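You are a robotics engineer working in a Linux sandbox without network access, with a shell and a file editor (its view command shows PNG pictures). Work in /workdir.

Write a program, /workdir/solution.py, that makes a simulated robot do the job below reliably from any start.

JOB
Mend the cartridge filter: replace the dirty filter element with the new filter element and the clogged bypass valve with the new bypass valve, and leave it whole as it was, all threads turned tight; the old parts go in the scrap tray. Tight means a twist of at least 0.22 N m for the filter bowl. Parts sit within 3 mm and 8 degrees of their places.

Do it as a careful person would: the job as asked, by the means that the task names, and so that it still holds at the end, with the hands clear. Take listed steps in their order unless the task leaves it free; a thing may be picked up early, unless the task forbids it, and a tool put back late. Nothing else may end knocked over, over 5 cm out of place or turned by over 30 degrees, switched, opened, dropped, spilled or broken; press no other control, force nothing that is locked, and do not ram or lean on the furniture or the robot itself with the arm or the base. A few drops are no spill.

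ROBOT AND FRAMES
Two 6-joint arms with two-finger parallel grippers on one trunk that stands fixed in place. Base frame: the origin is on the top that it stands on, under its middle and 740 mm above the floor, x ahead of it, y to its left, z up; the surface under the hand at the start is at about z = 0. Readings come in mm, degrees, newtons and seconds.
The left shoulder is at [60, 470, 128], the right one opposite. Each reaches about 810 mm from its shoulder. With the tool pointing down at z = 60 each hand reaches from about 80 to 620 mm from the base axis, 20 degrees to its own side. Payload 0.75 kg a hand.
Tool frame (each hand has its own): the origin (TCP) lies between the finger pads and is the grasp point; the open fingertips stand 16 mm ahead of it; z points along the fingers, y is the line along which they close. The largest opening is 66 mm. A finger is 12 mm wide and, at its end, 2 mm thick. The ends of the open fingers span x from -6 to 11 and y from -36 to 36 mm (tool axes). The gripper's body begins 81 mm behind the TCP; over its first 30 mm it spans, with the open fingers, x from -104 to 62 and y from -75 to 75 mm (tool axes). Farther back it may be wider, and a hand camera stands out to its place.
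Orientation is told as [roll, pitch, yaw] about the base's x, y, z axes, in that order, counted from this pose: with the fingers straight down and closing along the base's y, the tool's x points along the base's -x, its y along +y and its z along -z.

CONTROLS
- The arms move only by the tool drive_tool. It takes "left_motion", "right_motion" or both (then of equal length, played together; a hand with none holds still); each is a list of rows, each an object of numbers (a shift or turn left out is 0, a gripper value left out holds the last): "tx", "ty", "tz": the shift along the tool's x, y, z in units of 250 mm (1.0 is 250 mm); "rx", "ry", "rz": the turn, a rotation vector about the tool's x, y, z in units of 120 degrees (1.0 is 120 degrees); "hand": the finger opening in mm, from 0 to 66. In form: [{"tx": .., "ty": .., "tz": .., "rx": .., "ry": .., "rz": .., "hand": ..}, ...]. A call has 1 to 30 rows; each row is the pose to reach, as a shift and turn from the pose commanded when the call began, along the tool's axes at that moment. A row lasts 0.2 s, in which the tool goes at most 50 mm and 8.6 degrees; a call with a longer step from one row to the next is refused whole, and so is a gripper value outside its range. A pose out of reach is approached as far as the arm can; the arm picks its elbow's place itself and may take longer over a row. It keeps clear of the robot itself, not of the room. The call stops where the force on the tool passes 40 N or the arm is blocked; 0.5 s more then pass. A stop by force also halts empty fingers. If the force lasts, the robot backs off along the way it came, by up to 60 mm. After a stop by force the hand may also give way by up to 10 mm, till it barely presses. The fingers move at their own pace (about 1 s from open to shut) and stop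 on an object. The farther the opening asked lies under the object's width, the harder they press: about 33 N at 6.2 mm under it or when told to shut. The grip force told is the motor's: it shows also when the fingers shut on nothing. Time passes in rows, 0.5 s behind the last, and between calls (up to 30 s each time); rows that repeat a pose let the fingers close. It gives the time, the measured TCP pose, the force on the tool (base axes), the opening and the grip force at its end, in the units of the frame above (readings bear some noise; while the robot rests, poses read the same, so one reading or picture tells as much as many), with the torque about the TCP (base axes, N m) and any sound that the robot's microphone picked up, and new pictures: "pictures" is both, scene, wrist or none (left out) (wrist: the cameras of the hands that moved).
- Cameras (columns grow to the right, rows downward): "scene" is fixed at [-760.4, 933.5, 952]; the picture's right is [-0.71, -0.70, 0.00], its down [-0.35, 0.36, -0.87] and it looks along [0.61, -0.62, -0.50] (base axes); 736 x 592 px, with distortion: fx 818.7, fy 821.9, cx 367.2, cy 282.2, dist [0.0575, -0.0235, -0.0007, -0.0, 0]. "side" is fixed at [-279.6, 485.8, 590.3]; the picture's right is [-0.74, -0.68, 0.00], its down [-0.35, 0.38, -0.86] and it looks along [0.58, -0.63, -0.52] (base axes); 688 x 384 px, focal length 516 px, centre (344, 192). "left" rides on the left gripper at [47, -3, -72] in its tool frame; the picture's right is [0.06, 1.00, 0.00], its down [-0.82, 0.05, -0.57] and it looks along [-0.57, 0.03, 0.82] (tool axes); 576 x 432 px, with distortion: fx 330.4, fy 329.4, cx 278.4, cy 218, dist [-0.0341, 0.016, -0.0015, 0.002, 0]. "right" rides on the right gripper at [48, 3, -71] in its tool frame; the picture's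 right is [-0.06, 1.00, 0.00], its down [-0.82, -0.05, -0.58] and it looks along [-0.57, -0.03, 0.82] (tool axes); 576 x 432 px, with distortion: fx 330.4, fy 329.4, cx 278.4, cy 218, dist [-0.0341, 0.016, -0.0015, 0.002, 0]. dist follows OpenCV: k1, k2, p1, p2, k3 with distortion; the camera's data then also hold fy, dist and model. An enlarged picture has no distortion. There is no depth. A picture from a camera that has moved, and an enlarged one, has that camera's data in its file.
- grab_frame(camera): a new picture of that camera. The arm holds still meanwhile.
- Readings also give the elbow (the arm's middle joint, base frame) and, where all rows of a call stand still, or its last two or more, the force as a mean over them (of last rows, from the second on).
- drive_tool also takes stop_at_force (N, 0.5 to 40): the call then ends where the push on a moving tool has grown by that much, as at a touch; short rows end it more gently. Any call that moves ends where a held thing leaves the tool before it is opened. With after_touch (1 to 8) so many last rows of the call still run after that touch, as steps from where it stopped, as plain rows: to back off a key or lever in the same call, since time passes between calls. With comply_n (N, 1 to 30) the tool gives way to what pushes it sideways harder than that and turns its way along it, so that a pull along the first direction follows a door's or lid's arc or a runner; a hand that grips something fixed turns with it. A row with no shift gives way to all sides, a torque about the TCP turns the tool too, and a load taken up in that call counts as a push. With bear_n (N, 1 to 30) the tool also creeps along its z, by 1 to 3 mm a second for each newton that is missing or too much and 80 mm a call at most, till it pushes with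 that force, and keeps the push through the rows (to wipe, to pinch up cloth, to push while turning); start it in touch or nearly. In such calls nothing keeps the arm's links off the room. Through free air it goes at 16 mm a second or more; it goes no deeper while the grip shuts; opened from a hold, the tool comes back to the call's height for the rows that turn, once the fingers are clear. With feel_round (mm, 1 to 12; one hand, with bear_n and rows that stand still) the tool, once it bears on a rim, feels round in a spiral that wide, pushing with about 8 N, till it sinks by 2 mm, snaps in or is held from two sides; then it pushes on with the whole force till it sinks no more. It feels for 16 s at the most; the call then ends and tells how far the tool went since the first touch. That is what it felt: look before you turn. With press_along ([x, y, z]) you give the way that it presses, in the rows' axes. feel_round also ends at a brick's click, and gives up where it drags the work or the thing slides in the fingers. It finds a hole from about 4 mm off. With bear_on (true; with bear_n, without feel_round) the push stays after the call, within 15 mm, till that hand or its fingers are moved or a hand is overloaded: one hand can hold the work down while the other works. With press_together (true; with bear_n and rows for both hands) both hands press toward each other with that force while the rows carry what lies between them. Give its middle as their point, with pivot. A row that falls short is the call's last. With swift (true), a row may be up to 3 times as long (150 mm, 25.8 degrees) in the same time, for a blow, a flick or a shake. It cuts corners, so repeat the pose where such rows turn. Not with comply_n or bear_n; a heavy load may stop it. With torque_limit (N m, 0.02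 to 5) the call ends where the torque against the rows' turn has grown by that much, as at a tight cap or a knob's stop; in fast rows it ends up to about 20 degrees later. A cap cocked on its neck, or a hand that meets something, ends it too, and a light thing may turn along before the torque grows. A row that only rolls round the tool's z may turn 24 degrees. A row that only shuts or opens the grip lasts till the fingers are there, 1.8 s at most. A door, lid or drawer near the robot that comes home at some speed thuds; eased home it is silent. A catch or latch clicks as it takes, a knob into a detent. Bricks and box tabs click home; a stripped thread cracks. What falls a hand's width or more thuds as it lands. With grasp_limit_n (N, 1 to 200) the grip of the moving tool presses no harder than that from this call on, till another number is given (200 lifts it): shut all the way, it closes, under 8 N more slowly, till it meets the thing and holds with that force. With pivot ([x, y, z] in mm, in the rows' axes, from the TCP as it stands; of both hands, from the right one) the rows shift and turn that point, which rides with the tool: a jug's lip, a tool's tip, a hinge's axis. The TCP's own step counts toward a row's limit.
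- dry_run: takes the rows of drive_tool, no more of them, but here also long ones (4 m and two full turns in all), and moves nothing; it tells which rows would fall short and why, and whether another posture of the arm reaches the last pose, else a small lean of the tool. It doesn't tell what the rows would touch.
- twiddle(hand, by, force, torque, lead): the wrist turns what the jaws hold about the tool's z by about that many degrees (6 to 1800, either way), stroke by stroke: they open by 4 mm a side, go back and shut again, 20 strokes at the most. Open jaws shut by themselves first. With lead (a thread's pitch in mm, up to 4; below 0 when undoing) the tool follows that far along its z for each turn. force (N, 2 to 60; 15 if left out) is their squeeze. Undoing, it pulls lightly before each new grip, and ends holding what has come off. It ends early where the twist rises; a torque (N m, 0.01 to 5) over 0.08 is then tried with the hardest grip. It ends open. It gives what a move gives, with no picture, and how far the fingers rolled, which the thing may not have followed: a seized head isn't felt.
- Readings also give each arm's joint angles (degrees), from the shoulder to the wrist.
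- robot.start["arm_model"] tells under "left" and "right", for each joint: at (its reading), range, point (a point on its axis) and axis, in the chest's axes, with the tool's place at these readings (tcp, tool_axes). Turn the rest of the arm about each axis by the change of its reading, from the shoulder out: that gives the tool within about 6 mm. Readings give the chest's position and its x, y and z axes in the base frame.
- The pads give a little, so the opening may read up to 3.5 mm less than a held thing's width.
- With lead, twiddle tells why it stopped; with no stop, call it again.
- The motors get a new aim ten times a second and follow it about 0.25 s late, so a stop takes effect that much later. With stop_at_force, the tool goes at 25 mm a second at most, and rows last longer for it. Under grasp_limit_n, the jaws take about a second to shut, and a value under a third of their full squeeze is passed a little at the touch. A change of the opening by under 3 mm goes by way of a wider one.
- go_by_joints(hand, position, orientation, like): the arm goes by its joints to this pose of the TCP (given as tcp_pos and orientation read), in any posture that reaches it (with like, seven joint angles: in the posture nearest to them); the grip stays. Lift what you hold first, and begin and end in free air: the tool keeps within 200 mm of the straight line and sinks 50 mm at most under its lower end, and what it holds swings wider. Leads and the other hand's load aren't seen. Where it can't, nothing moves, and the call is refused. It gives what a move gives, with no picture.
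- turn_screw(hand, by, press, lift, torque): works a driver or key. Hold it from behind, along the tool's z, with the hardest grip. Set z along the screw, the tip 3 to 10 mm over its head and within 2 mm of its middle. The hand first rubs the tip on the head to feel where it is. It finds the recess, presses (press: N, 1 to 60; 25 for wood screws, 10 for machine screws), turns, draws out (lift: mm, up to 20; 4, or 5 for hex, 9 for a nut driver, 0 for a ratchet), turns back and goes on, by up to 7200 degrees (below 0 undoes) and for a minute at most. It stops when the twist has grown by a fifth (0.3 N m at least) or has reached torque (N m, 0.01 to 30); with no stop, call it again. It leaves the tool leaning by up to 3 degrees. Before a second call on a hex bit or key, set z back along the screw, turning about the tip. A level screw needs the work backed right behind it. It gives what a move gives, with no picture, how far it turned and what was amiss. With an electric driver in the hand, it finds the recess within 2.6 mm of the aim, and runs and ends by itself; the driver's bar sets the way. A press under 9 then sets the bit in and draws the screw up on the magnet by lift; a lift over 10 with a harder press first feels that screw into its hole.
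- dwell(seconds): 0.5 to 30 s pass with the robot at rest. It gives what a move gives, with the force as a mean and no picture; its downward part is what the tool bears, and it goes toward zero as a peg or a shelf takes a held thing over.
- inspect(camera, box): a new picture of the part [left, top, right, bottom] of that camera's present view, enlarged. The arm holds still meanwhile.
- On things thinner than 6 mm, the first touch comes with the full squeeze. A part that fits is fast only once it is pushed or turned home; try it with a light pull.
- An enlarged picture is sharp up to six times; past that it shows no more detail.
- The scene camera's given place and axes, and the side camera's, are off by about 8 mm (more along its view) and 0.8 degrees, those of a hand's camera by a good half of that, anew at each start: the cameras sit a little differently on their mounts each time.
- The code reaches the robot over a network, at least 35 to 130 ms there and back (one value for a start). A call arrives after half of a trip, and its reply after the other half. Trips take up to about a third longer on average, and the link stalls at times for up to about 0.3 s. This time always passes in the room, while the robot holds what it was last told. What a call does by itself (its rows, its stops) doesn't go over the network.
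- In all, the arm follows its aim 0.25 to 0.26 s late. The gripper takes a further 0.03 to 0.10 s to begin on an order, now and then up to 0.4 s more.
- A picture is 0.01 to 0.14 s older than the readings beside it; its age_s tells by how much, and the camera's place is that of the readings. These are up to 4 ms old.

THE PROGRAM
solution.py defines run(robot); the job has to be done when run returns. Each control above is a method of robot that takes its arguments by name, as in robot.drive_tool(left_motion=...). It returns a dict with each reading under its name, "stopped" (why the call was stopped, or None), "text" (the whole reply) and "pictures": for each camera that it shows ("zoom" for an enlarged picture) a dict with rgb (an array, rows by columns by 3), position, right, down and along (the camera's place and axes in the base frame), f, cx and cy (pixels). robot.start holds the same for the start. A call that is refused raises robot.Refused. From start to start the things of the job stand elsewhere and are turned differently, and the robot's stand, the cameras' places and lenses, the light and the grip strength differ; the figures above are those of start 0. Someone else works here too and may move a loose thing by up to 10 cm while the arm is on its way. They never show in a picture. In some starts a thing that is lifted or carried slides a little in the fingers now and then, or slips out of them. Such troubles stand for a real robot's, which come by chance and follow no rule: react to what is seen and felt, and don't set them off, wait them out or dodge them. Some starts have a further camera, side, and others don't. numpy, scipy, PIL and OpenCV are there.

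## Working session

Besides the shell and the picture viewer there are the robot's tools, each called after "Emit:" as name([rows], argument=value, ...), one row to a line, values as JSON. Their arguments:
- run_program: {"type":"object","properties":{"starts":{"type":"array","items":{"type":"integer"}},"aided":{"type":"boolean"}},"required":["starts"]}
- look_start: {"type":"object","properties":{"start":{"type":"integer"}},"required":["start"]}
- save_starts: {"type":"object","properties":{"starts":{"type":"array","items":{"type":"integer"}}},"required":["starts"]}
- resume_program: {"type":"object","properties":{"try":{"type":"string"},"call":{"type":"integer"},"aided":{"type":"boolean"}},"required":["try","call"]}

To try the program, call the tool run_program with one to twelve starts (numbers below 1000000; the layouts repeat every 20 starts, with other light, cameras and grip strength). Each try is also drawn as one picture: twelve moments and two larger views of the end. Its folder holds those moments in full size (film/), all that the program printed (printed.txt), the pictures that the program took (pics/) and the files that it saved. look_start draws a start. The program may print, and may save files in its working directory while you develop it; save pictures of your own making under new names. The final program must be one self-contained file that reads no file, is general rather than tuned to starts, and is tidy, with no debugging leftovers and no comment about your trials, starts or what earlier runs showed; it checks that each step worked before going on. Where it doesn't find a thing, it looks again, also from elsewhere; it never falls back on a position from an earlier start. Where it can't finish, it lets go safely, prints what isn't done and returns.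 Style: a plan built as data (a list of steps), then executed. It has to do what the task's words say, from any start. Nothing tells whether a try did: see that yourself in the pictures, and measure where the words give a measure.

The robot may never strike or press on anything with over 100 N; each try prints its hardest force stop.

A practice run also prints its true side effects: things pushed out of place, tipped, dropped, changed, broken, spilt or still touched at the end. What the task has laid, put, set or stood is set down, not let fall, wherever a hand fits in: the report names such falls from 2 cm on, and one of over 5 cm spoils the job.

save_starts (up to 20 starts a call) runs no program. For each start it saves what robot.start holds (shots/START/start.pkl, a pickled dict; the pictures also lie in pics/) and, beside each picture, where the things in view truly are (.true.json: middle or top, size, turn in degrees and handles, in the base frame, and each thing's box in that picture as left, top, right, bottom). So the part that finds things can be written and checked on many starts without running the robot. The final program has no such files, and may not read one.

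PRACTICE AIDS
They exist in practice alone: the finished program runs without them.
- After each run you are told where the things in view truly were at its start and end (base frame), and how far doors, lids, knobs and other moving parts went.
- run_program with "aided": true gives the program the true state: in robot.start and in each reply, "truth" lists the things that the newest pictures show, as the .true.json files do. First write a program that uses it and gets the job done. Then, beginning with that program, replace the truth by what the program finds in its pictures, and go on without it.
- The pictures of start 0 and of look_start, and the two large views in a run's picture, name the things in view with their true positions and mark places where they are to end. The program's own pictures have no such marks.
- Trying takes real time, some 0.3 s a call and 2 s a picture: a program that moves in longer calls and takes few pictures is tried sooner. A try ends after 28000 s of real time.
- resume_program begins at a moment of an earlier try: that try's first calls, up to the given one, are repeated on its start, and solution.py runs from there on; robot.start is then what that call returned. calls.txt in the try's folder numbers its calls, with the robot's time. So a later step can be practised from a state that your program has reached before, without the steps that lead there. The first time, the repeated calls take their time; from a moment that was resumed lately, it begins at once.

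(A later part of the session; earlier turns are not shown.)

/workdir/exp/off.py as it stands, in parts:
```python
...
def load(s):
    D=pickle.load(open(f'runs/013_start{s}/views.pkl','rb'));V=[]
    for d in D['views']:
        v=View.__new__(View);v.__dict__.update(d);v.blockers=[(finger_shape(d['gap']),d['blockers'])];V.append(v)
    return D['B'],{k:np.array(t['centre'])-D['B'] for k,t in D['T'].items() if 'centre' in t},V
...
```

Emit:
run_program(starts=[122,124,125,131,132,133,134,135,136,137,138,139], aided=true)

```text
start 122: the program ran to its end; ended at 986 s after 431 calls; force stops 0; side effects: none; picture: runs/023_start122/film.png
truly, at the start (base frame, mm): new filter element middle [404.0, -71.0, 31.0], turned 166.0 degrees; new bypass valve middle [162.0, -249.0, 15.0], turned -158.0 degrees; filter bowl middle [315.0, -62.0, 78.0], turned -90.0 degrees; scrap tray top [325.0, 82.0, 4.0], turned -90.0 degrees; scrap tray middle [325.0, 82.0, 15.0], turned -90.0 degrees; tall wing nut middle [254.0, 215.0, 62.0], turned -90.0 degrees; pushrod middle [326.0, 210.0, 39.0], turned -90.0 degrees; long-shafted drive gear middle [322.0, -371.0, 39.0], turned -90.0 degrees; pushrod middle [326.0, 250.0, 39.0], turned -90.0 degrees; bronze bush middle [258.0, -371.0, 15.0], turned -90.0 degrees; oil filler cap middle [254.0, 271.0, 30.0], turned -90.0 degrees; pushrod middle [326.0, 290.0, 39.0], turned -90.0 degrees; tall wing nut middle [254.0, 325.0, 62.0], turned -90.0 degrees; black idler gear middle [322.0, -443.0, 31.0], turned -90.0 degrees; bronze bush middle [258.0, -443.0, 15.0], turned -90.0 degrees; gear housing middle [440.0, -402.0, 9.0], turned -90.0 degrees
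truly, at the end (base frame, mm): new filter element middle [315.0, -62.0, 57.0], turned -154.0 degrees; new bypass valve middle [315.0, -62.0, 92.0], turned 178.0 degrees; filter bowl middle [315.0, -62.0, 78.0], turned 141.0 degrees; dirty filter element middle [366.0, 83.0, 35.0], turned -103.0 degrees; clogged bypass valve middle [279.0, 91.0, 19.0], turned -92.0 degrees; scrap tray top [325.0, 82.0, 4.0], turned -90.0 degrees; tall wing nut middle [254.0, 325.0, 62.0], turned -90.0 degrees; black idler gear middle [322.0, -443.0, 31.0], turned -90.0 degrees; bronze bush middle [258.0, -443.0, 15.0], turned -90.0 degrees; long-shafted drive gear middle [322.0, -371.0, 39.0], turned -90.0 degrees; bronze bush middle [258.0, -371.0, 15.0], turned -90.0 degrees; pushrod middle [326.0, 330.0, 39.0], turned -90.0 degrees; pushrod middle [326.0, 290.0, 39.0], turned -90.0 degrees; oil filler cap middle [254.0, 271.0, 30.0], turned -90.0 degrees; tall wing nut middle [254.0, 215.0, 62.0], turned -90.0 degrees; pushrod middle [326.0, 250.0, 39.0], turned -90.0 degrees

start 124: the program ran to its end; ended at 999 s after 455 calls; force stops 0; side effects: none; picture: runs/023_start124/film.png
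truly, at the start (base frame, mm): new filter element middle [390.0, -39.0, 26.0], turned 110.0 degrees; new bypass valve middle [356.0, -138.0, 15.0], turned -166.0 degrees; filter bowl middle [265.0, 38.0, 78.0], turned -90.0 degrees; scrap tray top [275.0, 183.0, 4.0], turned -90.0 degrees; tall wing nut middle [204.0, 316.0, 62.0], turned -90.0 degrees; scrap tray middle [275.0, 183.0, 15.0], turned -90.0 degrees; pushrod middle [276.0, 311.0, 39.0], turned -90.0 degrees; long-shafted drive gear middle [272.0, -271.0, 39.0], turned -90.0 degrees; pushrod middle [276.0, 351.0, 39.0], turned -90.0 degrees; bronze bush middle [208.0, -271.0, 15.0], turned -90.0 degrees; gear housing middle [390.0, -302.0, 9.0], turned -90.0 degrees; cartridge filter leaflet middle [537.0, 4.0, 133.0], turned -99.0 degrees; pushrod middle [276.0, 391.0, 39.0], turned -90.0 degrees; black idler gear middle [272.0, -343.0, 31.0], turned -90.0 degrees; oil filler cap middle [204.0, 371.0, 30.0], turned -90.0 degrees; tall wing nut middle [204.0, 426.0, 62.0], turned -90.0 degrees
truly, at the end (base frame, mm): new filter element middle [265.0, 38.0, 57.0], turned -114.0 degrees; new bypass valve middle [264.0, 38.0, 92.0], turned 112.0 degrees; filter bowl middle [265.0, 38.0, 78.0], turned 57.0 degrees; dirty filter element middle [238.0, 181.0, 35.0], turned -85.0 degrees; clogged bypass valve middle [326.0, 192.0, 19.0], turned -37.0 degrees; scrap tray top [275.0, 183.0, 4.0], turned -90.0 degrees; tall wing nut middle [204.0, 426.0, 62.0], turned -90.0 degrees; pushrod middle [276.0, 431.0, 39.0], turned -90.0 degrees; pushrod middle [276.0, 391.0, 39.0], turned -90.0 degrees; tall wing nut middle [204.0, 316.0, 62.0], turned -90.0 degrees; pushrod middle [276.0, 351.0, 39.0],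 turned -90.0 degrees; oil filler cap middle [204.0, 371.0, 30.0], turned -90.0 degrees; black idler gear middle [272.0, -343.0, 31.0], turned -90.0 degrees; pushrod middle [276.0, 311.0, 39.0], turned -90.0 degrees; bronze bush middle [208.0, -343.0, 15.0], turned -90.0 degrees; clear rocker cover middle [400.0, 418.0, 43.0], turned -90.0 degrees

start 125: the program ran to its end; ended at 1316 s after 542 calls; force stops 0; side effects: none; picture: runs/023_start125/film.png
truly, at the start (base frame, mm): new filter element middle [388.0, -285.0, 26.0], turned 22.0 degrees; new bypass valve middle [208.0, -75.0, 15.0], turned -32.0 degrees; filter bowl middle [315.0, -62.0, 78.0], turned -90.0 degrees; scrap tray top [325.0, 83.0, 4.0], turned -90.0 degrees; tall wing nut middle [254.0, 216.0, 62.0], turned -90.0 degrees; scrap tray middle [325.0, 83.0, 15.0], turned -90.0 degrees; pushrod middle [326.0, 211.0, 39.0], turned -90.0 degrees; long-shafted drive gear middle [322.0, -371.0, 39.0], turned -90.0 degrees; pushrod middle [326.0, 251.0, 39.0], turned -90.0 degrees; bronze bush middle [258.0, -371.0, 15.0], turned -90.0 degrees; oil filler cap middle [254.0, 271.0, 30.0], turned -90.0 degrees; pushrod middle [326.0, 291.0, 39.0], turned -90.0 degrees; tall wing nut middle [254.0, 326.0, 62.0], turned -90.0 degrees; black idler gear middle [322.0, -443.0, 31.0], turned -90.0 degrees; pushrod middle [326.0, 331.0, 39.0], turned -90.0 degrees; bronze bush middle [258.0, -443.0, 15.0], turned -90.0 degrees
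truly, at the end (base frame, mm): new filter element middle [315.0, -63.0, 57.0], turned -135.0 degrees; new bypass valve middle [315.0, -63.0, 92.0], turned 38.0 degrees; filter bowl middle [315.0, -62.0, 78.0], turned 62.0 degrees; dirty filter element middle [291.0, 79.0, 35.0], turned -76.0 degrees; clogged bypass valve middle [375.0, 93.0, 19.0], turned -62.0 degrees; scrap tray top [325.0, 83.0, 4.0], turned -90.0 degrees; tall wing nut middle [254.0, 326.0, 62.0], turned -90.0 degrees; black idler gear middle [322.0, -443.0, 31.0], turned -90.0 degrees; bronze bush middle [258.0, -443.0, 15.0], turned -90.0 degrees; pushrod middle [326.0, 331.0, 39.0], turned -90.0 degrees; long-shafted drive gear middle [322.0, -371.0, 39.0], turned -90.0 degrees; bronze bush middle [258.0, -371.0, 15.0], turned -90.0 degrees; pushrod middle [326.0, 291.0, 39.0], turned -90.0 degrees; oil filler cap middle [254.0, 271.0, 30.0], turned -90.0 degrees; tall wing nut middle [254.0, 216.0, 62.0], turned -90.0 degrees; pushrod middle [326.0, 251.0, 39.0], turned -90.0 degrees

start 131: the program ran to its end; ended at 1287 s after 550 calls; force stops 0; side effects: none; picture: runs/023_start131/film.png
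truly, at the start (base frame, mm): new filter element middle [402.0, -122.0, 34.0], turned -98.0 degrees; new bypass valve middle [306.0, -125.0, 15.0], turned 138.0 degrees; filter bowl middle [315.0, -62.0, 78.0], turned -90.0 degrees; scrap tray top [325.0, 82.0, 4.0], turned -90.0 degrees; tall wing nut middle [254.0, 215.0, 62.0], turned -90.0 degrees; scrap tray middle [325.0, 82.0, 15.0], turned -90.0 degrees; pushrod middle [326.0, 210.0, 39.0], turned -90.0 degrees; pushrod middle [326.0, 250.0, 39.0], turned -90.0 degrees; oil filler cap middle [254.0, 271.0, 30.0], turned -90.0 degrees; long-shafted drive gear middle [322.0, -371.0, 39.0], turned -90.0 degrees; pushrod middle [326.0, 290.0, 39.0], turned -90.0 degrees; bronze bush middle [258.0, -371.0, 15.0], turned -90.0 degrees; tall wing nut middle [254.0, 325.0, 62.0], turned -90.0 degrees; cartridge filter leaflet middle [604.0, -44.0, 133.0], turned -94.0 degrees; pushrod middle [326.0, 330.0, 39.0], turned -90.0 degrees; black idler gear middle [322.0, -443.0, 31.0], turned -90.0 degrees
truly, at the end (base frame, mm): new filter element middle [315.0, -62.0, 57.0], turned -45.0 degrees; new bypass valve middle [315.0, -62.0, 92.0], turned 57.0 degrees; filter bowl middle [315.0, -62.0, 78.0], turned -83.0 degrees; dirty filter element middle [289.0, 80.0, 35.0], turned -96.0 degrees; clogged bypass valve middle [373.0, 90.0, 19.0], turned -55.0 degrees; tall wing nut middle [254.0, 325.0, 62.0], turned -90.0 degrees; black idler gear middle [322.0, -443.0, 31.0], turned -90.0 degrees; bronze bush middle [258.0, -443.0, 15.0], turned -90.0 degrees; long-shafted drive gear middle [322.0, -371.0, 39.0], turned -90.0 degrees; pushrod middle [326.0, 330.0, 39.0], turned -90.0 degrees; bronze bush middle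 [258.0, -371.0, 15.0], turned -90.0 degrees; pushrod middle [326.0, 290.0, 39.0], turned -90.0 degrees; blue breather middle [403.0, 494.0, 16.0], turned -90.0 degrees; oil filler cap middle [254.0, 271.0, 30.0], turned -90.0 degrees; tall wing nut middle [254.0, 215.0, 62.0], turned -90.0 degrees; pushrod middle [326.0, 250.0, 39.0], turned -90.0 degrees

start 132: the program ran to its end; ended at 963 s after 435 calls; force stops 0; side effects: none; picture: runs/023_start132/film.png
truly, at the start (base frame, mm): new filter element middle [204.0, -133.0, 31.0], turned -1.0 degrees; new bypass valve middle [450.0, -122.0, 15.0], turned 64.0 degrees; filter bowl middle [315.0, 38.0, 78.0], turned -90.0 degrees; scrap tray top [325.0, 183.0, 4.0], turned -90.0 degrees; scrap tray middle [325.0, 183.0, 15.0], turned -90.0 degrees; tall wing nut middle [254.0, 316.0, 62.0], turned -90.0 degrees; pushrod middle [326.0, 311.0, 39.0], turned -90.0 degrees; pushrod middle [326.0, 351.0, 39.0], turned -90.0 degrees; long-shafted drive gear middle [322.0, -271.0, 39.0], turned -90.0 degrees; bronze bush middle [258.0, -271.0, 15.0], turned -90.0 degrees; oil filler cap middle [254.0, 371.0, 30.0], turned -90.0 degrees; pushrod middle [326.0, 391.0, 39.0], turned -90.0 degrees; cartridge filter leaflet middle [596.0, 22.0, 133.0], turned -91.0 degrees; tall wing nut middle [254.0, 426.0, 62.0], turned -90.0 degrees; black idler gear middle [322.0, -343.0, 31.0], turned -90.0 degrees; bronze bush middle [258.0, -343.0, 15.0], turned -90.0 degrees
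truly, at the end (base frame, mm): new filter element middle [315.0, 38.0, 57.0], turned -18.0 degrees; new bypass valve middle [316.0, 38.0, 92.0], turned 111.0 degrees; filter bowl middle [315.0, 38.0, 78.0], turned 3.0 degrees; dirty filter element middle [289.0, 179.0, 35.0], turned -106.0 degrees; clogged bypass valve middle [376.0, 193.0, 19.0], turned -129.0 degrees; scrap tray top [325.0, 183.0, 4.0], turned -90.0 degrees; tall wing nut middle [254.0, 426.0, 62.0], turned -90.0 degrees; tall wing nut middle [254.0, 316.0, 62.0], turned -90.0 degrees; pushrod middle [326.0, 431.0, 39.0], turned -90.0 degrees; pushrod middle [326.0, 391.0, 39.0], turned -90.0 degrees; oil filler cap middle [254.0, 371.0, 30.0], turned -90.0 degrees; pushrod middle [326.0, 351.0, 39.0], turned -90.0 degrees; black idler gear middle [322.0, -343.0, 31.0], turned -90.0 degrees; bronze bush middle [258.0, -343.0, 15.0], turned -90.0 degrees; pushrod middle [326.0, 311.0, 39.0], turned -90.0 degrees; long-shafted drive gear middle [322.0, -271.0, 39.0], turned -90.0 degrees

start 133: the program ran to its end; ended at 866 s after 402 calls; force stops 0; side effects: none; picture: runs/023_start133/film.png
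truly, at the start (base frame, mm): new filter element middle [240.0, -71.0, 47.0], turned -100.0 degrees; new bypass valve middle [202.0, -155.0, 15.0], turned -119.0 degrees; filter bowl middle [265.0, 38.0, 78.0], turned -90.0 degrees; scrap tray top [275.0, 182.0, 4.0], turned -90.0 degrees; tall wing nut middle [204.0, 315.0, 62.0], turned -90.0 degrees; scrap tray middle [275.0, 182.0, 15.0], turned -90.0 degrees; pushrod middle [276.0, 310.0, 39.0], turned -90.0 degrees; pushrod middle [276.0, 350.0, 39.0], turned -90.0 degrees; long-shafted drive gear middle [272.0, -271.0, 39.0], turned -90.0 degrees; bronze bush middle [208.0, -271.0, 15.0], turned -90.0 degrees; pushrod middle [276.0, 390.0, 39.0], turned -90.0 degrees; oil filler cap middle [204.0, 371.0, 30.0], turned -90.0 degrees; tall wing nut middle [204.0, 425.0, 62.0], turned -90.0 degrees; pushrod middle [276.0, 430.0, 39.0], turned -90.0 degrees; black idler gear middle [272.0, -343.0, 31.0], turned -90.0 degrees; clear rocker cover middle [400.0, 417.0, 43.0], turned -90.0 degrees
truly, at the end (base frame, mm): new filter element middle [265.0, 38.0, 57.0], turned -69.0 degrees; new bypass valve middle [265.0, 38.0, 92.0], turned -104.0 degrees; filter bowl middle [265.0, 38.0, 78.0], turned 63.0 degrees; dirty filter element middle [238.0, 179.0, 35.0], turned -76.0 degrees; clogged bypass valve middle [325.0, 192.0, 19.0], turned -90.0 degrees; scrap tray top [275.0, 182.0, 4.0], turned -90.0 degrees; tall wing nut middle [204.0, 425.0, 62.0], turned -90.0 degrees; pushrod middle [276.0, 430.0, 39.0], turned -90.0 degrees; pushrod middle [276.0, 390.0, 39.0], turned -90.0 degrees; tall wing nut middle [204.0, 315.0, 62.0], turned -90.0 degrees; pushrod middle [276.0, 350.0, 39.0], turned -90.0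 degrees; black idler gear middle [272.0, -343.0, 31.0], turned -90.0 degrees; clear rocker cover middle [400.0, 417.0, 43.0], turned -90.0 degrees; bronze bush middle [208.0, -343.0, 15.0], turned -90.0 degrees; pump cover middle [390.0, -448.0, 6.0], turned -90.0 degrees; blue breather middle [353.0, 594.0, 16.0], turned -90.0 degrees

start 134: the program ran to its end; ended at 949 s after 418 calls; force stops 0; side effects: none; picture: runs/023_start134/film.png
truly, at the start (base frame, mm): new filter element middle [421.0, -40.0, 31.0], turned -155.0 degrees; new bypass valve middle [157.0, -119.0, 15.0], turned 73.0 degrees; filter bowl middle [315.0, 38.0, 78.0], turned -90.0 degrees; scrap tray top [325.0, 182.0, 4.0], turned -90.0 degrees; long-shafted drive gear middle [322.0, -271.0, 39.0], turned -90.0 degrees; tall wing nut middle [254.0, 315.0, 62.0], turned -90.0 degrees; bronze bush middle [258.0, -271.0, 15.0], turned -90.0 degrees; pushrod middle [326.0, 310.0, 39.0], turned -90.0 degrees; scrap tray middle [325.0, 182.0, 15.0], turned -90.0 degrees; black idler gear middle [322.0, -343.0, 31.0], turned -90.0 degrees; pushrod middle [326.0, 350.0, 39.0], turned -90.0 degrees; bronze bush middle [258.0, -343.0, 15.0], turned -90.0 degrees; gear housing middle [440.0, -302.0, 9.0], turned -90.0 degrees; oil filler cap middle [254.0, 371.0, 30.0], turned -90.0 degrees; pushrod middle [326.0, 390.0, 39.0], turned -90.0 degrees; tall wing nut middle [254.0, 425.0, 62.0], turned -90.0 degrees
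truly, at the end (base frame, mm): new filter element middle [315.0, 38.0, 57.0], turned -134.0 degrees; new bypass valve middle [315.0, 38.0, 92.0], turned 53.0 degrees; filter bowl middle [315.0, 38.0, 78.0], turned 138.0 degrees; dirty filter element middle [288.0, 184.0, 35.0], turned -79.0 degrees; clogged bypass valve middle [374.0, 193.0, 19.0], turned -127.0 degrees; scrap tray top [325.0, 182.0, 4.0], turned -90.0 degrees; tall wing nut middle [254.0, 425.0, 62.0], turned -90.0 degrees; tall wing nut middle [254.0, 315.0, 62.0], turned -90.0 degrees; pushrod middle [326.0, 430.0, 39.0], turned -90.0 degrees; pushrod middle [326.0, 390.0, 39.0], turned -90.0 degrees; oil filler cap middle [254.0, 371.0, 30.0], turned -90.0 degrees; pushrod middle [326.0, 350.0, 39.0], turned -90.0 degrees; black idler gear middle [322.0, -343.0, 31.0], turned -90.0 degrees; pushrod middle [326.0, 310.0, 39.0], turned -90.0 degrees; bronze bush middle [258.0, -343.0, 15.0], turned -90.0 degrees; clear rocker cover middle [450.0, 417.0, 43.0], turned -90.0 degrees

start 135: the program ran to its end; ended at 945 s after 438 calls; force stops 0; side effects: none; picture: runs/023_start135/film.png
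truly, at the start (base frame, mm): new filter element middle [347.0, -197.0, 26.0], turned -179.0 degrees; new bypass valve middle [435.0, -12.0, 15.0], turned -121.0 degrees; filter bowl middle [315.0, 38.0, 78.0], turned -90.0 degrees; scrap tray top [325.0, 183.0, 4.0], turned -90.0 degrees; tall wing nut middle [254.0, 316.0, 62.0], turned -90.0 degrees; pushrod middle [326.0, 311.0, 39.0], turned -90.0 degrees; scrap tray middle [325.0, 183.0, 15.0], turned -90.0 degrees; long-shafted drive gear middle [322.0, -271.0, 39.0], turned -90.0 degrees; pushrod middle [326.0, 351.0, 39.0], turned -90.0 degrees; bronze bush middle [258.0, -271.0, 15.0], turned -90.0 degrees; oil filler cap middle [254.0, 371.0, 30.0], turned -90.0 degrees; pushrod middle [326.0, 391.0, 39.0], turned -90.0 degrees; black idler gear middle [322.0, -343.0, 31.0], turned -90.0 degrees; tall wing nut middle [254.0, 426.0, 62.0], turned -90.0 degrees; gear housing middle [440.0, -302.0, 9.0], turned -90.0 degrees; bronze bush middle [258.0, -343.0, 15.0], turned -90.0 degrees
truly, at the end (base frame, mm): new filter element middle [315.0, 38.0, 57.0], turned 145.0 degrees; new bypass valve middle [315.0, 38.0, 92.0], turned -177.0 degrees; filter bowl middle [315.0, 38.0, 78.0], turned 46.0 degrees; dirty filter element middle [292.0, 182.0, 35.0], turned -75.0 degrees; clogged bypass valve middle [373.0, 193.0, 19.0], turned -15.0 degrees; scrap tray top [325.0, 183.0, 4.0], turned -90.0 degrees; tall wing nut middle [254.0, 426.0, 62.0], turned -90.0 degrees; tall wing nut middle [254.0, 316.0, 62.0], turned -90.0 degrees; pushrod middle [326.0, 431.0, 39.0], turned -90.0 degrees; pushrod middle [326.0, 391.0, 39.0], turned -90.0 degrees; oil filler cap middle [254.0, 371.0, 30.0], turned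 -90.0 degrees; pushrod middle [326.0, 351.0, 39.0], turned -90.0 degrees; pushrod middle [326.0, 311.0, 39.0], turned -90.0 degrees; black idler gear middle [322.0, -343.0, 31.0], turned -90.0 degrees; bronze bush middle [258.0, -343.0, 15.0], turned -90.0 degrees; clear rocker cover middle [450.0, 418.0, 43.0], turned -90.0 degrees

start 136: the program ran to its end; ended at 930 s after 426 calls; force stops 0; side effects: none; picture: runs/023_start136/film.png
truly, at the start (base frame, mm): new filter element middle [383.0, -235.0, 31.0], turned 36.0 degrees; new bypass valve middle [408.0, -85.0, 15.0], turned 60.0 degrees; filter bowl middle [315.0, -12.0, 78.0], turned -90.0 degrees; scrap tray top [325.0, 133.0, 4.0], turned -90.0 degrees; scrap tray middle [325.0, 133.0, 15.0], turned -90.0 degrees; long-shafted drive gear middle [322.0, -321.0, 39.0], turned -90.0 degrees; tall wing nut middle [254.0, 266.0, 62.0], turned -90.0 degrees; bronze bush middle [258.0, -321.0, 15.0], turned -90.0 degrees; pushrod middle [326.0, 261.0, 39.0], turned -90.0 degrees; black idler gear middle [322.0, -393.0, 31.0], turned -90.0 degrees; pushrod middle [326.0, 301.0, 39.0], turned -90.0 degrees; bronze bush middle [258.0, -393.0, 15.0], turned -90.0 degrees; cartridge filter leaflet middle [567.0, 21.0, 133.0], turned -90.0 degrees; gear housing middle [440.0, -352.0, 9.0], turned -90.0 degrees; oil filler cap middle [254.0, 321.0, 30.0], turned -90.0 degrees; pushrod middle [326.0, 341.0, 39.0], turned -90.0 degrees
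truly, at the end (base frame, mm): new filter element middle [315.0, -12.0, 57.0], turned 107.0 degrees; filter bowl middle [315.0, -12.0, 78.0], turned 19.0 degrees; dirty filter element middle [363.0, 131.0, 35.0], turned -26.0 degrees; clogged bypass valve middle [279.0, 143.0, 19.0], turned -49.0 degrees; scrap tray top [325.0, 133.0, 4.0], turned -90.0 degrees; tall wing nut middle [254.0, 376.0, 62.0], turned -90.0 degrees; pushrod middle [326.0, 381.0, 39.0], turned -90.0 degrees; black idler gear middle [322.0, -393.0, 31.0], turned -90.0 degrees; bronze bush middle [258.0, -393.0, 15.0], turned -90.0 degrees; pushrod middle [326.0, 341.0, 39.0], turned -90.0 degrees; tall wing nut middle [254.0, 266.0, 62.0], turned -90.0 degrees; oil filler cap middle [254.0, 321.0, 30.0], turned -90.0 degrees; long-shafted drive gear middle [322.0, -321.0, 39.0], turned -90.0 degrees; pushrod middle [326.0, 301.0, 39.0], turned -90.0 degrees; bronze bush middle [258.0, -321.0, 15.0], turned -90.0 degrees; pushrod middle [326.0, 261.0, 39.0], turned -90.0 degrees

start 137: the program ran to its end; ended at 926 s after 413 calls; force stops 0; side effects: none; picture: runs/023_start137/film.png
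truly, at the start (base frame, mm): new filter element middle [271.0, -243.0, 31.0], turned 13.0 degrees; new bypass valve middle [152.0, -112.0, 15.0], turned -50.0 degrees; filter bowl middle [315.0, -12.0, 78.0], turned -90.0 degrees; scrap tray top [325.0, 132.0, 4.0], turned -90.0 degrees; long-shafted drive gear middle [322.0, -321.0, 39.0], turned -90.0 degrees; bronze bush middle [258.0, -321.0, 15.0], turned -90.0 degrees; black idler gear middle [322.0, -393.0, 31.0], turned -90.0 degrees; scrap tray middle [325.0, 132.0, 15.0], turned -90.0 degrees; tall wing nut middle [254.0, 265.0, 62.0], turned -90.0 degrees; bronze bush middle [258.0, -393.0, 15.0], turned -90.0 degrees; gear housing middle [440.0, -352.0, 9.0], turned -90.0 degrees; pushrod middle [326.0, 260.0, 39.0], turned -90.0 degrees; pushrod middle [326.0, 300.0, 39.0], turned -90.0 degrees; oil filler cap middle [254.0, 321.0, 30.0], turned -90.0 degrees; pushrod middle [326.0, 340.0, 39.0], turned -90.0 degrees; pump cover middle [440.0, -498.0, 6.0], turned -90.0 degrees
truly, at the end (base frame, mm): new filter element middle [315.0, -13.0, 57.0], turned -25.0 degrees; new bypass valve middle [315.0, -13.0, 92.0], turned -67.0 degrees; filter bowl middle [315.0, -12.0, 78.0], turned -2.0 degrees; dirty filter element middle [289.0, 132.0, 35.0], turned -73.0 degrees; clogged bypass valve middle [374.0, 143.0, 19.0], turned -8.0 degrees; scrap tray top [325.0, 132.0, 4.0], turned -90.0 degrees; tall wing nut middle [254.0, 375.0, 62.0], turned -90.0 degrees; pushrod middle [326.0, 380.0, 39.0], turned -90.0 degrees; black idler gear middle [322.0, -393.0, 31.0], turned -90.0 degrees; bronze bush middle [258.0, -393.0, 15.0], turned -90.0 degrees; pushrod middle [326.0, 340.0, 39.0], turned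 -90.0 degrees; tall wing nut middle [254.0, 265.0, 62.0], turned -90.0 degrees; oil filler cap middle [254.0, 321.0, 30.0], turned -90.0 degrees; long-shafted drive gear middle [322.0, -321.0, 39.0], turned -90.0 degrees; pushrod middle [326.0, 300.0, 39.0], turned -90.0 degrees; bronze bush middle [258.0, -321.0, 15.0], turned -90.0 degrees

start 138: the program ran to its end; ended at 945 s after 437 calls; force stops 0; side effects: none; picture: runs/023_start138/film.png
truly, at the start (base frame, mm): new filter element middle [211.0, -63.0, 31.0], turned -84.0 degrees; new bypass valve middle [403.0, -11.0, 15.0], turned -85.0 degrees; filter bowl middle [315.0, -62.0, 78.0], turned -90.0 degrees; scrap tray top [325.0, 82.0, 4.0], turned -90.0 degrees; tall wing nut middle [254.0, 215.0, 62.0], turned -90.0 degrees; pushrod middle [326.0, 210.0, 39.0], turned -90.0 degrees; pushrod middle [326.0, 250.0, 39.0], turned -90.0 degrees; scrap tray middle [325.0, 82.0, 15.0], turned -90.0 degrees; pushrod middle [326.0, 290.0, 39.0], turned -90.0 degrees; oil filler cap middle [254.0, 271.0, 30.0], turned -90.0 degrees; tall wing nut middle [254.0, 325.0, 62.0], turned -90.0 degrees; long-shafted drive gear middle [322.0, -371.0, 39.0], turned -90.0 degrees; pushrod middle [326.0, 330.0, 39.0], turned -90.0 degrees; bronze bush middle [258.0, -371.0, 15.0], turned -90.0 degrees; clear rocker cover middle [450.0, 317.0, 43.0], turned -90.0 degrees; black idler gear middle [322.0, -443.0, 31.0], turned -90.0 degrees
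truly, at the end (base frame, mm): new filter element middle [315.0, -62.0, 57.0], turned -53.0 degrees; new bypass valve middle [314.0, -62.0, 92.0], turned -89.0 degrees; filter bowl middle [315.0, -62.0, 78.0], turned 45.0 degrees; dirty filter element middle [368.0, 88.0, 35.0], turned -98.0 degrees; clogged bypass valve middle [271.0, 99.0, 19.0], turned -78.0 degrees; scrap tray top [325.0, 83.0, 4.0], turned -90.0 degrees; tall wing nut middle [254.0, 325.0, 62.0], turned -90.0 degrees; black idler gear middle [322.0, -443.0, 31.0], turned -90.0 degrees; bronze bush middle [258.0, -443.0, 15.0], turned -90.0 degrees; long-shafted drive gear middle [322.0, -371.0, 39.0], turned -90.0 degrees; bronze bush middle [258.0, -371.0, 15.0], turned -90.0 degrees; pushrod middle [326.0, 330.0, 39.0], turned -90.0 degrees; pushrod middle [326.0, 290.0, 39.0], turned -90.0 degrees; oil filler cap middle [254.0, 271.0, 30.0], turned -90.0 degrees; tall wing nut middle [254.0, 215.0, 62.0], turned -90.0 degrees; blue breather middle [403.0, 494.0, 16.0], turned -90.0 degrees

start 139: the program ran to its end; ended at 885 s after 409 calls; force stops 0; side effects: none; picture: runs/023_start139/film.png
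truly, at the start (base frame, mm): new filter element middle [236.0, -174.0, 31.0], turned 102.0 degrees; new bypass valve middle [365.0, -188.0, 15.0], turned 35.0 degrees; filter bowl middle [315.0, 38.0, 78.0], turned -90.0 degrees; scrap tray top [325.0, 182.0, 4.0], turned -90.0 degrees; scrap tray middle [325.0, 182.0, 15.0], turned -90.0 degrees; tall wing nut middle [254.0, 315.0, 62.0], turned -90.0 degrees; long-shafted drive gear middle [322.0, -271.0, 39.0], turned -90.0 degrees; bronze bush middle [258.0, -271.0, 15.0], turned -90.0 degrees; pushrod middle [326.0, 310.0, 39.0], turned -90.0 degrees; black idler gear middle [322.0, -343.0, 31.0], turned -90.0 degrees; bronze bush middle [258.0, -343.0, 15.0], turned -90.0 degrees; pushrod middle [326.0, 350.0, 39.0], turned -90.0 degrees; cartridge filter leaflet middle [567.0, 31.0, 133.0], turned -82.0 degrees; oil filler cap middle [254.0, 371.0, 30.0], turned -90.0 degrees; gear housing middle [440.0, -302.0, 9.0], turned -90.0 degrees; pushrod middle [326.0, 390.0, 39.0], turned -90.0 degrees
truly, at the end (base frame, mm): new filter element middle [315.0, 38.0, 57.0], turned 87.0 degrees; new bypass valve middle [315.0, 38.0, 92.0], turned 150.0 degrees; filter bowl middle [315.0, 38.0, 78.0], turned 61.0 degrees; dirty filter element middle [291.0, 181.0, 35.0], turned -42.0 degrees; clogged bypass valve middle [376.0, 191.0, 19.0], turned -118.0 degrees; scrap tray top [325.0, 182.0, 4.0], turned -90.0 degrees; pushrod middle [326.0, 430.0, 39.0], turned -90.0 degrees; tall wing nut middle [254.0, 315.0, 62.0], turned -90.0 degrees; pushrod middle [326.0, 390.0, 39.0], turned -90.0 degrees; oil filler cap middle [254.0, 371.0, 30.0], turned -90.0 degrees; pushrod middle [326.0, 350.0, 39.0], turned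 -90.0 degrees; black idler gear middle [322.0, -343.0, 31.0], turned -90.0 degrees; bronze bush middle [258.0, -343.0, 15.0], turned -90.0 degrees; pushrod middle [326.0, 310.0, 39.0], turned -90.0 degrees; clear rocker cover middle [450.0, 417.0, 43.0], turned -90.0 degrees; long-shafted drive gear middle [322.0, -271.0, 39.0], turned -90.0 degrees
```

```bash
cd /workdir && cat src/*.py > good_v4.py && wc -l src/*.py && ls runs | tail -15 && M=14 W=170 python3 sm.py 12
```

```text
  190 src/10_geometry.py
  125 src/20_shapes.py
  220 src/30_vision.py
  110 src/35_things.py
  298 src/40_arm.py
   86 src/50_bench.py
  264 src/60_cell.py
  370 src/70_work.py
   46 src/80_job.py
 1709 total
022_start128
022_start129
022_start130
023_start122
023_start124
023_start125
023_start131
023_start132
023_start133
023_start134
023_start135
023_start136
023_start137
023_start138
023_start139
== runs/023_start133
[55] search parts rack [0.67 [-10 -135 15] 1, 0.45 [-5 -353 13] 7]
[378] let_go [-0.4 0.4 132.6] z[-0.2 0.3] [-1.6 3.6 0.4] Mz 0.44 34.2
[389] search scrap tray [0.75 [9 144 14] 1]
[401] STEP stand_clear () t 860.2 real 956
== runs/023_start138
[290] >> drive_tool None [the right tool went since the first touch: [0.3, -1.7, -0.1]]
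[413] let_go [-1.1 -0.4 135 ] z[0.1 0.1] [-0.5 1.6 0.6] Mz 0.48 34.0
[436] STEP stand_clear () t 938.5 real 1017
== runs/023_start137
[235] >> drive_tool None [the right tool went since the first touch: [0.2, -1.1, -1.5]]
[388] let_go [-0.1 1.1 135.8] z[0.4 0.6] [4.2 4.5 -0.1] Mz 0.51 33.9
[412] STEP stand_clear () t 920.1 real 1011
== runs/023_start139
[248] sank
[384] let_go [-0.1 -0.1 132.7] z[0.3 -0.6] [1.7 -5.2 -0.9] Mz 0.47 33.9
[408] STEP stand_clear () t 880.1 real 973
== runs/023_start135
[63] examine new element right True [0.87] best 0.87 [31.6 -235 27.1] tilt 90 ERR [-0.4 -0 1.1] truetilt 90
[63] leg new element right -60 [33.4 -223.6 34.1] z[-12.7 -28.8] -> [-234.4 151.7 42.4] z[-24.8 43 ] Surface 0
[78] TROUBLE stopped in row 9 (right hand): the held thing left the tool [bring, set_down, hover, travel, go]
[274] TROUBLE the new valve has moved [bring, pick]
[278] search new valve [0.75 [111 35 14] 3]
[283] search new valve [0.68 [112 34 14] 4, 0.37 [110 33 17] 80]
[414] let_go [-0 0.5 135.2] z[0 -0.1] [0.6 -2.1 -0.4] Mz 0.45 33.8
[437] STEP stand_clear () t 937.6 real 1041
== runs/023_start136
[6] search head [0.72 [276 -42 72] 5, 0.28 [485 -214 66] 2]
[187] search scrap tray [0.90 [9 144 13] 1, 0.16 [86 144 13] 1]
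[275] sank
[398] let_go [0.3 -0.6 133.7] z[-0.1 -0 ] [0 -2.1 0.6] Mz 0.5 33.9
[424] STEP stand_clear () t 920.5 real 1024
== runs/023_start134
[249] >> drive_tool None [the right tool went since the first touch: [-0.3, -1.1, -1.0]]
[391] let_go [-0.1 0 133.9] z[0.3 -0.2] [1.5 -5.5 -0.3] Mz 0.44 34.0
[416] STEP stand_clear () t 941.1 real 1036
== runs/023_start122
[61] search new valve [0.76 [-154 -188 16] 4, 0.44 [-154 -190 11] 1]
[249] search new valve [0.81 [-153 -187 16] 1, 0.38 [-151 -188 19] 81]
[268] sank
[287] TROUBLE stopped in row 7 (right hand): the held thing left the tool [bring, draw_out, go]
[292] search bowl [0.85 [-45 -133 56] 91, 0.84 [-196 -20 52] 0]
[406] let_go [1.6 -0.3 132.3] z[0.2 0.1] [1.1 -0.1 0.4] Mz 0.61 34.0
[421] search clogged valve [0.81 [-36 153 20] 3, 0.28 [-35 172 18] 58]
[429] STEP stand_clear () t 977.0 real 1106
== runs/023_start132
[62] search scrap tray [0.51 [-10 145 14] 2, 0.36 [39 145 14] 1]
[64] search scrap tray [0.40 [25 224 15] 4, 0.08 [-16 310 14] 0]
[159] search bowl [0.77 [-178 100 51] 0, 0.46 [-63 -104 41] 91]
[225] search scrap tray [0.67 [10 144 13] 1, 0.25 [-66 143 19] 3]
[290] sank
[408] let_go [-0.4 -0.4 134.9] z[-0.1 0.1] [-1.2 -0.9 -0.1] Mz 0.52 34.0
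[420] search scrap tray [0.72 [8 144 14] 1, 0.26 [-67 144 14] 3]
[433] STEP stand_clear () t 954.6 real 1067
== runs/023_start124
[63] examine new element right True [0.91] best 0.91 [124.7 -77.8 26.8] tilt 90 ERR [-0.3 -0.8 0.8] truetilt 90
[63] leg new element left -90 [123 -75.9 35.5] z[4.8 -14 ] -> [-175 172 35.7] z[0 0] Surface 0
[90] examine new element left True [0.86] best 0.86 [-178.1 169.5 27.6] tilt 90 ERR [-1.1 1.5 0.6] truetilt 90
[90] leg new element left 45 [-192.2 167.6 34.5] z[40.3 10.8] -> [-169.5 92.1 45.1] z[20.3 -35.1] Surface 0
[181] let_go [-173.4 237.9 105.4] z[0.1 0.3] [-0.9 4.9 22.4] Mz 0.0 34.0
[260] TROUBLE the new element has moved [bring, pick]
[264] search new element [0.95 [-225 163 32] 1]
[431] let_go [-0.6 0.3 132.8] z[-0 0.1] [-2.1 0.2 -0.4] Mz 0.56 33.9
[454] STEP stand_clear () t 993.7 real 1108
== runs/023_start131
[61] examine new valve right True [0.85] best 0.85 [-9.3 -63.3 15.5] tilt 80 ERR [-0.3 -0.3 0.5] truetilt 81
[61] leg new valve right 105 [-10 -79.2 21.3] z[1 24.2] -> [-152 -51.8 26.1] z[-0 -1] Surface 0
[77] hold [-1.3 -0 3.5 -0.3 4.2 0 ] [-152.5 -64.9 60.6] tilt 100 ERR [-0.5 0.1 0.6] truetilt 101 was [-0.5 3.4 1.7] truetilt 101
[86] search new valve [0.55 [-150 -63 14] 109, 0.35 [-150 -60 15] 77]
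[86] search new valve [0.55 [-150 -65 15] 93, 0.40 [-152 -61 22] 105]
[90] search new valve [0.54 [-150 -63 14] 108, 0.35 [-150 -60 15] 78]
[90] examine new valve right True [0.55] best 0.55 [-150.3 -63.3 13.8] tilt 108 ERR [-0.3 1.7 -0.2] truetilt 104
[90] examine new valve right True [0.55] best 0.55 [-150.3 -63.3 13.8] tilt 108 ERR [-0.3 1.7 -0.2] truetilt 104
[90] leg new valve right 90 [-150.2 -74.2 19.7] z[-0.1 17.6] -> [-140 2.8 27.1] z[-0 -27.8] Surface 0
[113] search new valve [0.77 [-141 9 14] 61, 0.52 [-141 10 13] 53]
[113] examine new valve right True [0.57] best 0.77 [-141.3 9.2 14 ] tilt 61 ERR [-0.3 1.2 -1 ] truetilt 59
...
[425] search bowl [0.86 [-162 -94 51] 0, 0.30 [-29 -140 41] 91]
[525] let_go [0.1 0.7 133.3] z[0.2 0 ] [-2.9 -2.6 0.5] Mz 0.45 33.8
[548] STEP stand_clear () t 1278.4 real 1369
== runs/023_start125
[57] search scrap tray [0.48 [11 144 13] 0, 0.07 [-10 276 15] 2]
[57] search new element [0.56 [74 -225 26] 92, 0.29 [74 119 22] 92]
[59] search scrap tray [0.55 [11 148 8] 2, 0.33 [-28 274 16] 0]
[63] search scrap tray [0.30 [8 144 14] 1, 0.04 [72 142 18] 2]
[63] search scrap tray [0.30 [8 144 14] 1, 0.04 [72 142 18] 2]
[67] search scrap tray [0.51 [10 144 14] 1, 0.06 [-26 106 11] 2]
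[67] search scrap tray [0.51 [10 144 14] 1, 0.06 [-26 106 11] 2]
[71] search scrap tray [0.46 [7 144 15] 2, 0.08 [24 279 13] 4]
[71] search scrap tray [0.46 [7 144 15] 2, 0.07 [61 144 14] 1]
[71] examine scrap tray right False [0.49] best 0.49 None
[71] examine scrap tray right False [0.49] best 0.49 None
...
[528] examine scrap tray right True [0.66] best 0.66 [12.7 144.6 14.8] tilt 0 ERR [2.7 -0.4 -0.2] truetilt 0
[532] search clogged valve [0.72 [60 155 19] 2, 0.31 [71 156 18] 105]
[540] STEP stand_clear () t 1306.6 real 1423
```

```bash
cd /workdir && ls runs/023_start136 runs/023_start136/film && tail -40 runs/023_start136/dbg.txt | cut -c1-220
```

```text
runs/023_start136:
calls.txt
dbg.txt
film
film.png
log.pkl
map.png
pics
printed.txt
solution.py

runs/023_start136/film:
00_0s.png
01_29s.png
02_67s.png
03_105s.png
04_137s.png
05_229s.png
06_288s.png
07_403s.png
08_512s.png
09_634s.png
10_878s.png
11_930s.png
[236]   pinch [  69.2 -222.5   52. ] z[0.1 0.1] 51.3 seen 0.96 [0.9 0.7 0.5]
[240]   hold [ 0.5  0.1  0.4 -0.3 -0.5  0. ] [  0.4  -1.3 125.7] tilt 1 ERR [-0.6 -0.3 -0.3] truetilt 1 was  [-0.4 -0.6 -0.7] truetilt 1
[246]   let_go [-0.1  1.2 78.1] z[-0.  -0.2] [-3.4 -4.8  9.7] Mz -0.01 51.3
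[253] examine new filter element right True [0.93] best 0.93 [-0.1 -0.2 57. ] tilt 0 ERR [-0.1  0.8  0. ] truetilt 0
[253] STEP bring ('new bypass valve',) t 584.5 real 782
[257] examine new bypass valve right True [0.77] best 0.77 [ 91.7 -72.3  14.9] tilt 0 ERR [-1.3  0.7 -0.1] truetilt 0
[257] leg new bypass valve right 0 [ 90.8 -71.9  33.5] z[ 0. -0.] -> [  0.5   0.9 110.5] z[0. 0.] Seat 77
[264]   pinch [ 92.1 -72.2  34.1] z[0.2 0.3] 20.6 seen 0.87 [2.6 2.9 0.3]
[268]   hold [ 0.8  0.   0.5  0.1 -0.   0. ] [  0.2  -0.6 122.9] tilt 0 ERR [ 0.2  0.4 -0.1] truetilt 0 was  [-0.2 -0.3 -0.6] truetilt 0
[275]   >> drive_tool stopped in row 3 (right hand): it sank and bears again, or is held from two sides; the commanded pose is now the measured one ['the right tool went since the first touch: [0.1, 0.0, -8.4]', 'stopped
[275]   let_go [  0.5   0.8 110.8] z[0.4 0.6] [2.  2.9 4.2] Mz 0.04 20.6
[282] examine new bypass valve right True [0.94] best 0.94 [ 0.5  0.7 91.9] tilt 0 ERR [ 0.5  0.7 -0.1] truetilt 0
[282] STEP bring ('filter bowl',) t 645.9 real 834
[286] examine filter bowl right True [0.88] best 0.88 [-177.2 -133.7   52. ] tilt 0 ERR [-0.2  0.3 -0. ] truetilt 0
[286] leg filter bowl right 0 [-177.1 -132.7  106.5] z[-0.  0.] -> [  0.   1. 140.] z[0. 0.] Seat 33.5
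[293]   pinch [-176.9 -132.4  106.8] z[-0.2  0.1] 35.1 seen 0.93 [-0.1  1.2 -0.4]
[297]   hold [ 0.  -0.3  0.  -0.2  0.1 -0. ] [ -2.7  -4.6 181.9] tilt 4 ERR [ 0.3  0.4 -0.1] truetilt 4 was  [ 0.2  0.3 -0.1] truetilt 4
[313]   let_go [ -0.3   1.3 140.2] z[0.1 0.3] [1.5 2.7 5.2] Mz 0.03 34.5
[320] examine filter bowl right True [0.89] best 0.89 [ 0.  -0.3 85.5] tilt 0 ERR [0.  0.7 0.5] truetilt 0
[320] STEP tighten () t 715.8 real 888
[325] examine filter bowl right True [0.91] best 0.91 [-0.2 -0.1 85.5] tilt 0 ERR [-0.2  0.9  0.5] truetilt 0
[340]   pinch [ -0.5  -1.3 141.8] z[ 0.  -0.2] 33.9 seen 0.9 [0.4 1.2 0.8]
[343]   stroke 5.77 False 0.06 [-4.2 -6.3 -0.6] [ -0.2  -1.  140.2] z[ 0. -0.]
[355]   pinch [ -0.2  -1.  137.8] z[-0.2 -0.2] 33.9 seen 0.9 [-0.7 -0.7 -0.5]
[358]   stroke 3.68 False 0.1 [ 0.  -2.4 -0.8] [ -0.2  -0.8 135.6] z[-0.1 -0.2]
[365]   pinch [  0.9  -0.1 137.7] z[0.1 0.2] 33.9 seen 0.9 [1.2 1.  0.1]
[368]   stroke 1.6 False 0.07 [1.5 0.9 6.3] [ -0.2   0.5 135.2] z[0. 0.]
[377]   pinch [  1.2  -0.1 133.6] z[ 0.2 -0. ] 34.2 seen 0.9 [2.5 3.5 1.6]
[379]   >> drive_tool stopped in row 30 (right hand): the torque grew by the amount asked; the commanded pose is now the measured one ['stopped in row 30 (right hand): the torque grew by the amount asked; the commanded p
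[379]   stroke -0.02 True -0.22 [0.9 2.4 0.4] [ -1.6  -0.4 131.9] z[-0.2 -0. ]
[391]   pinch [  0.2  -0.5 133.8] z[-0.  0.] 33.9 seen 0.9 [-2.1 -2.7  0.1]
[398]   let_go [  0.3  -0.6 133.7] z[-0.1 -0. ] [ 0.  -2.1  0.6] Mz 0.5 33.9
[406] examine filter bowl right True [0.94] best 0.94 [ 0.  0. 78.] tilt 0 ERR [ 0.  0. -0.] truetilt 0
[406] STEP bring ('clogged bypass valve',) t 868.6 real 986
[410] examine scrap tray right True [0.97] best 0.97 [  9.5 144.8  14.7] tilt 0 ERR [-0.5 -0.2 -0.3] truetilt 0
[416] examine clogged bypass valve right True [0.83] best 0.83 [-35.6 155.6  18.9] tilt 0 ERR [ 0.4  0.6 -0.1] truetilt 0
[416] STEP bring ('dirty filter element',) t 903.1 real 1009
[420] examine scrap tray right True [0.98] best 0.98 [  9.9 144.7  14.7] tilt 0 ERR [-0.1 -0.3 -0.3] truetilt 0
[424] examine dirty filter element right True [0.94] best 0.94 [ 47.4 143.8  35. ] tilt 0 ERR [-0.6  0.8  0. ] truetilt 0
[424] STEP stand_clear () t 920.5 real 1024
```

```bash
cd /workdir && cat exp/dev.py | head -80; python3 - <<'E'
import pickle
L=pickle.load(open('runs/023_start136/log.pkl','rb'))
print(type(L), len(L))
e=L[-1] if isinstance(L,list) else None
print(type(e), e.keys() if isinstance(e,dict) else [type(x) for x in e])
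E
```

```text
# ---- dev harness: records all replies ----
import pickle,time as _time,traceback,sys
_LOG=[];_TXT=open('dbg.txt','w') if not globals().get('REPLAY') else sys.stdout
np.set_printoptions(precision=1,suppress=True,linewidth=220)
def dbg(*a): print(f'[{len(_LOG)-1}]',*[round(x,2) if isinstance(x,float) else x for x in a],file=_TXT,flush=True)
def _pack(r):
    d={k:v for k,v in r.items() if k!='pictures'}
    d['pictures']={c:{k:(v if k!='rgb' else cv2.imencode('.png',v[...,::-1])[1]) for k,v in p.items()} for c,p in r.get('pictures',{}).items()}
    return d
class Rec:
    def __init__(s,r): s._r=r;s.start=r.start;s.Refused=r.Refused;_LOG.append(('start',{},_pack(r.start)))
    def __getattr__(s,n):
        def f(**k):
            r=getattr(s._r,n)(**k);_LOG.append((n,k,_pack(r)))
            t=[l for l in r['text'].split('\n') if not l.startswith(('left_','right_','time','chest','left joints','right joints')) and 'of its own' not in l and 'stops so far' not in l and 'every row is in reach' not in l and l]
            if (t and n!='grab_frame') or r['stopped']: dbg('  >>',n,r['stopped'],t)
            return r
        return f
def dump(): pickle.dump(_LOG,open('log.pkl','wb'))
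def ps(T): return f'{T[:3,3]} z{(T[:3,2]*57.3)[:2]}'
<class 'list'> 427
<class 'tuple'> [<class 'str'>, <class 'dict'>, <class 'dict'>]
```

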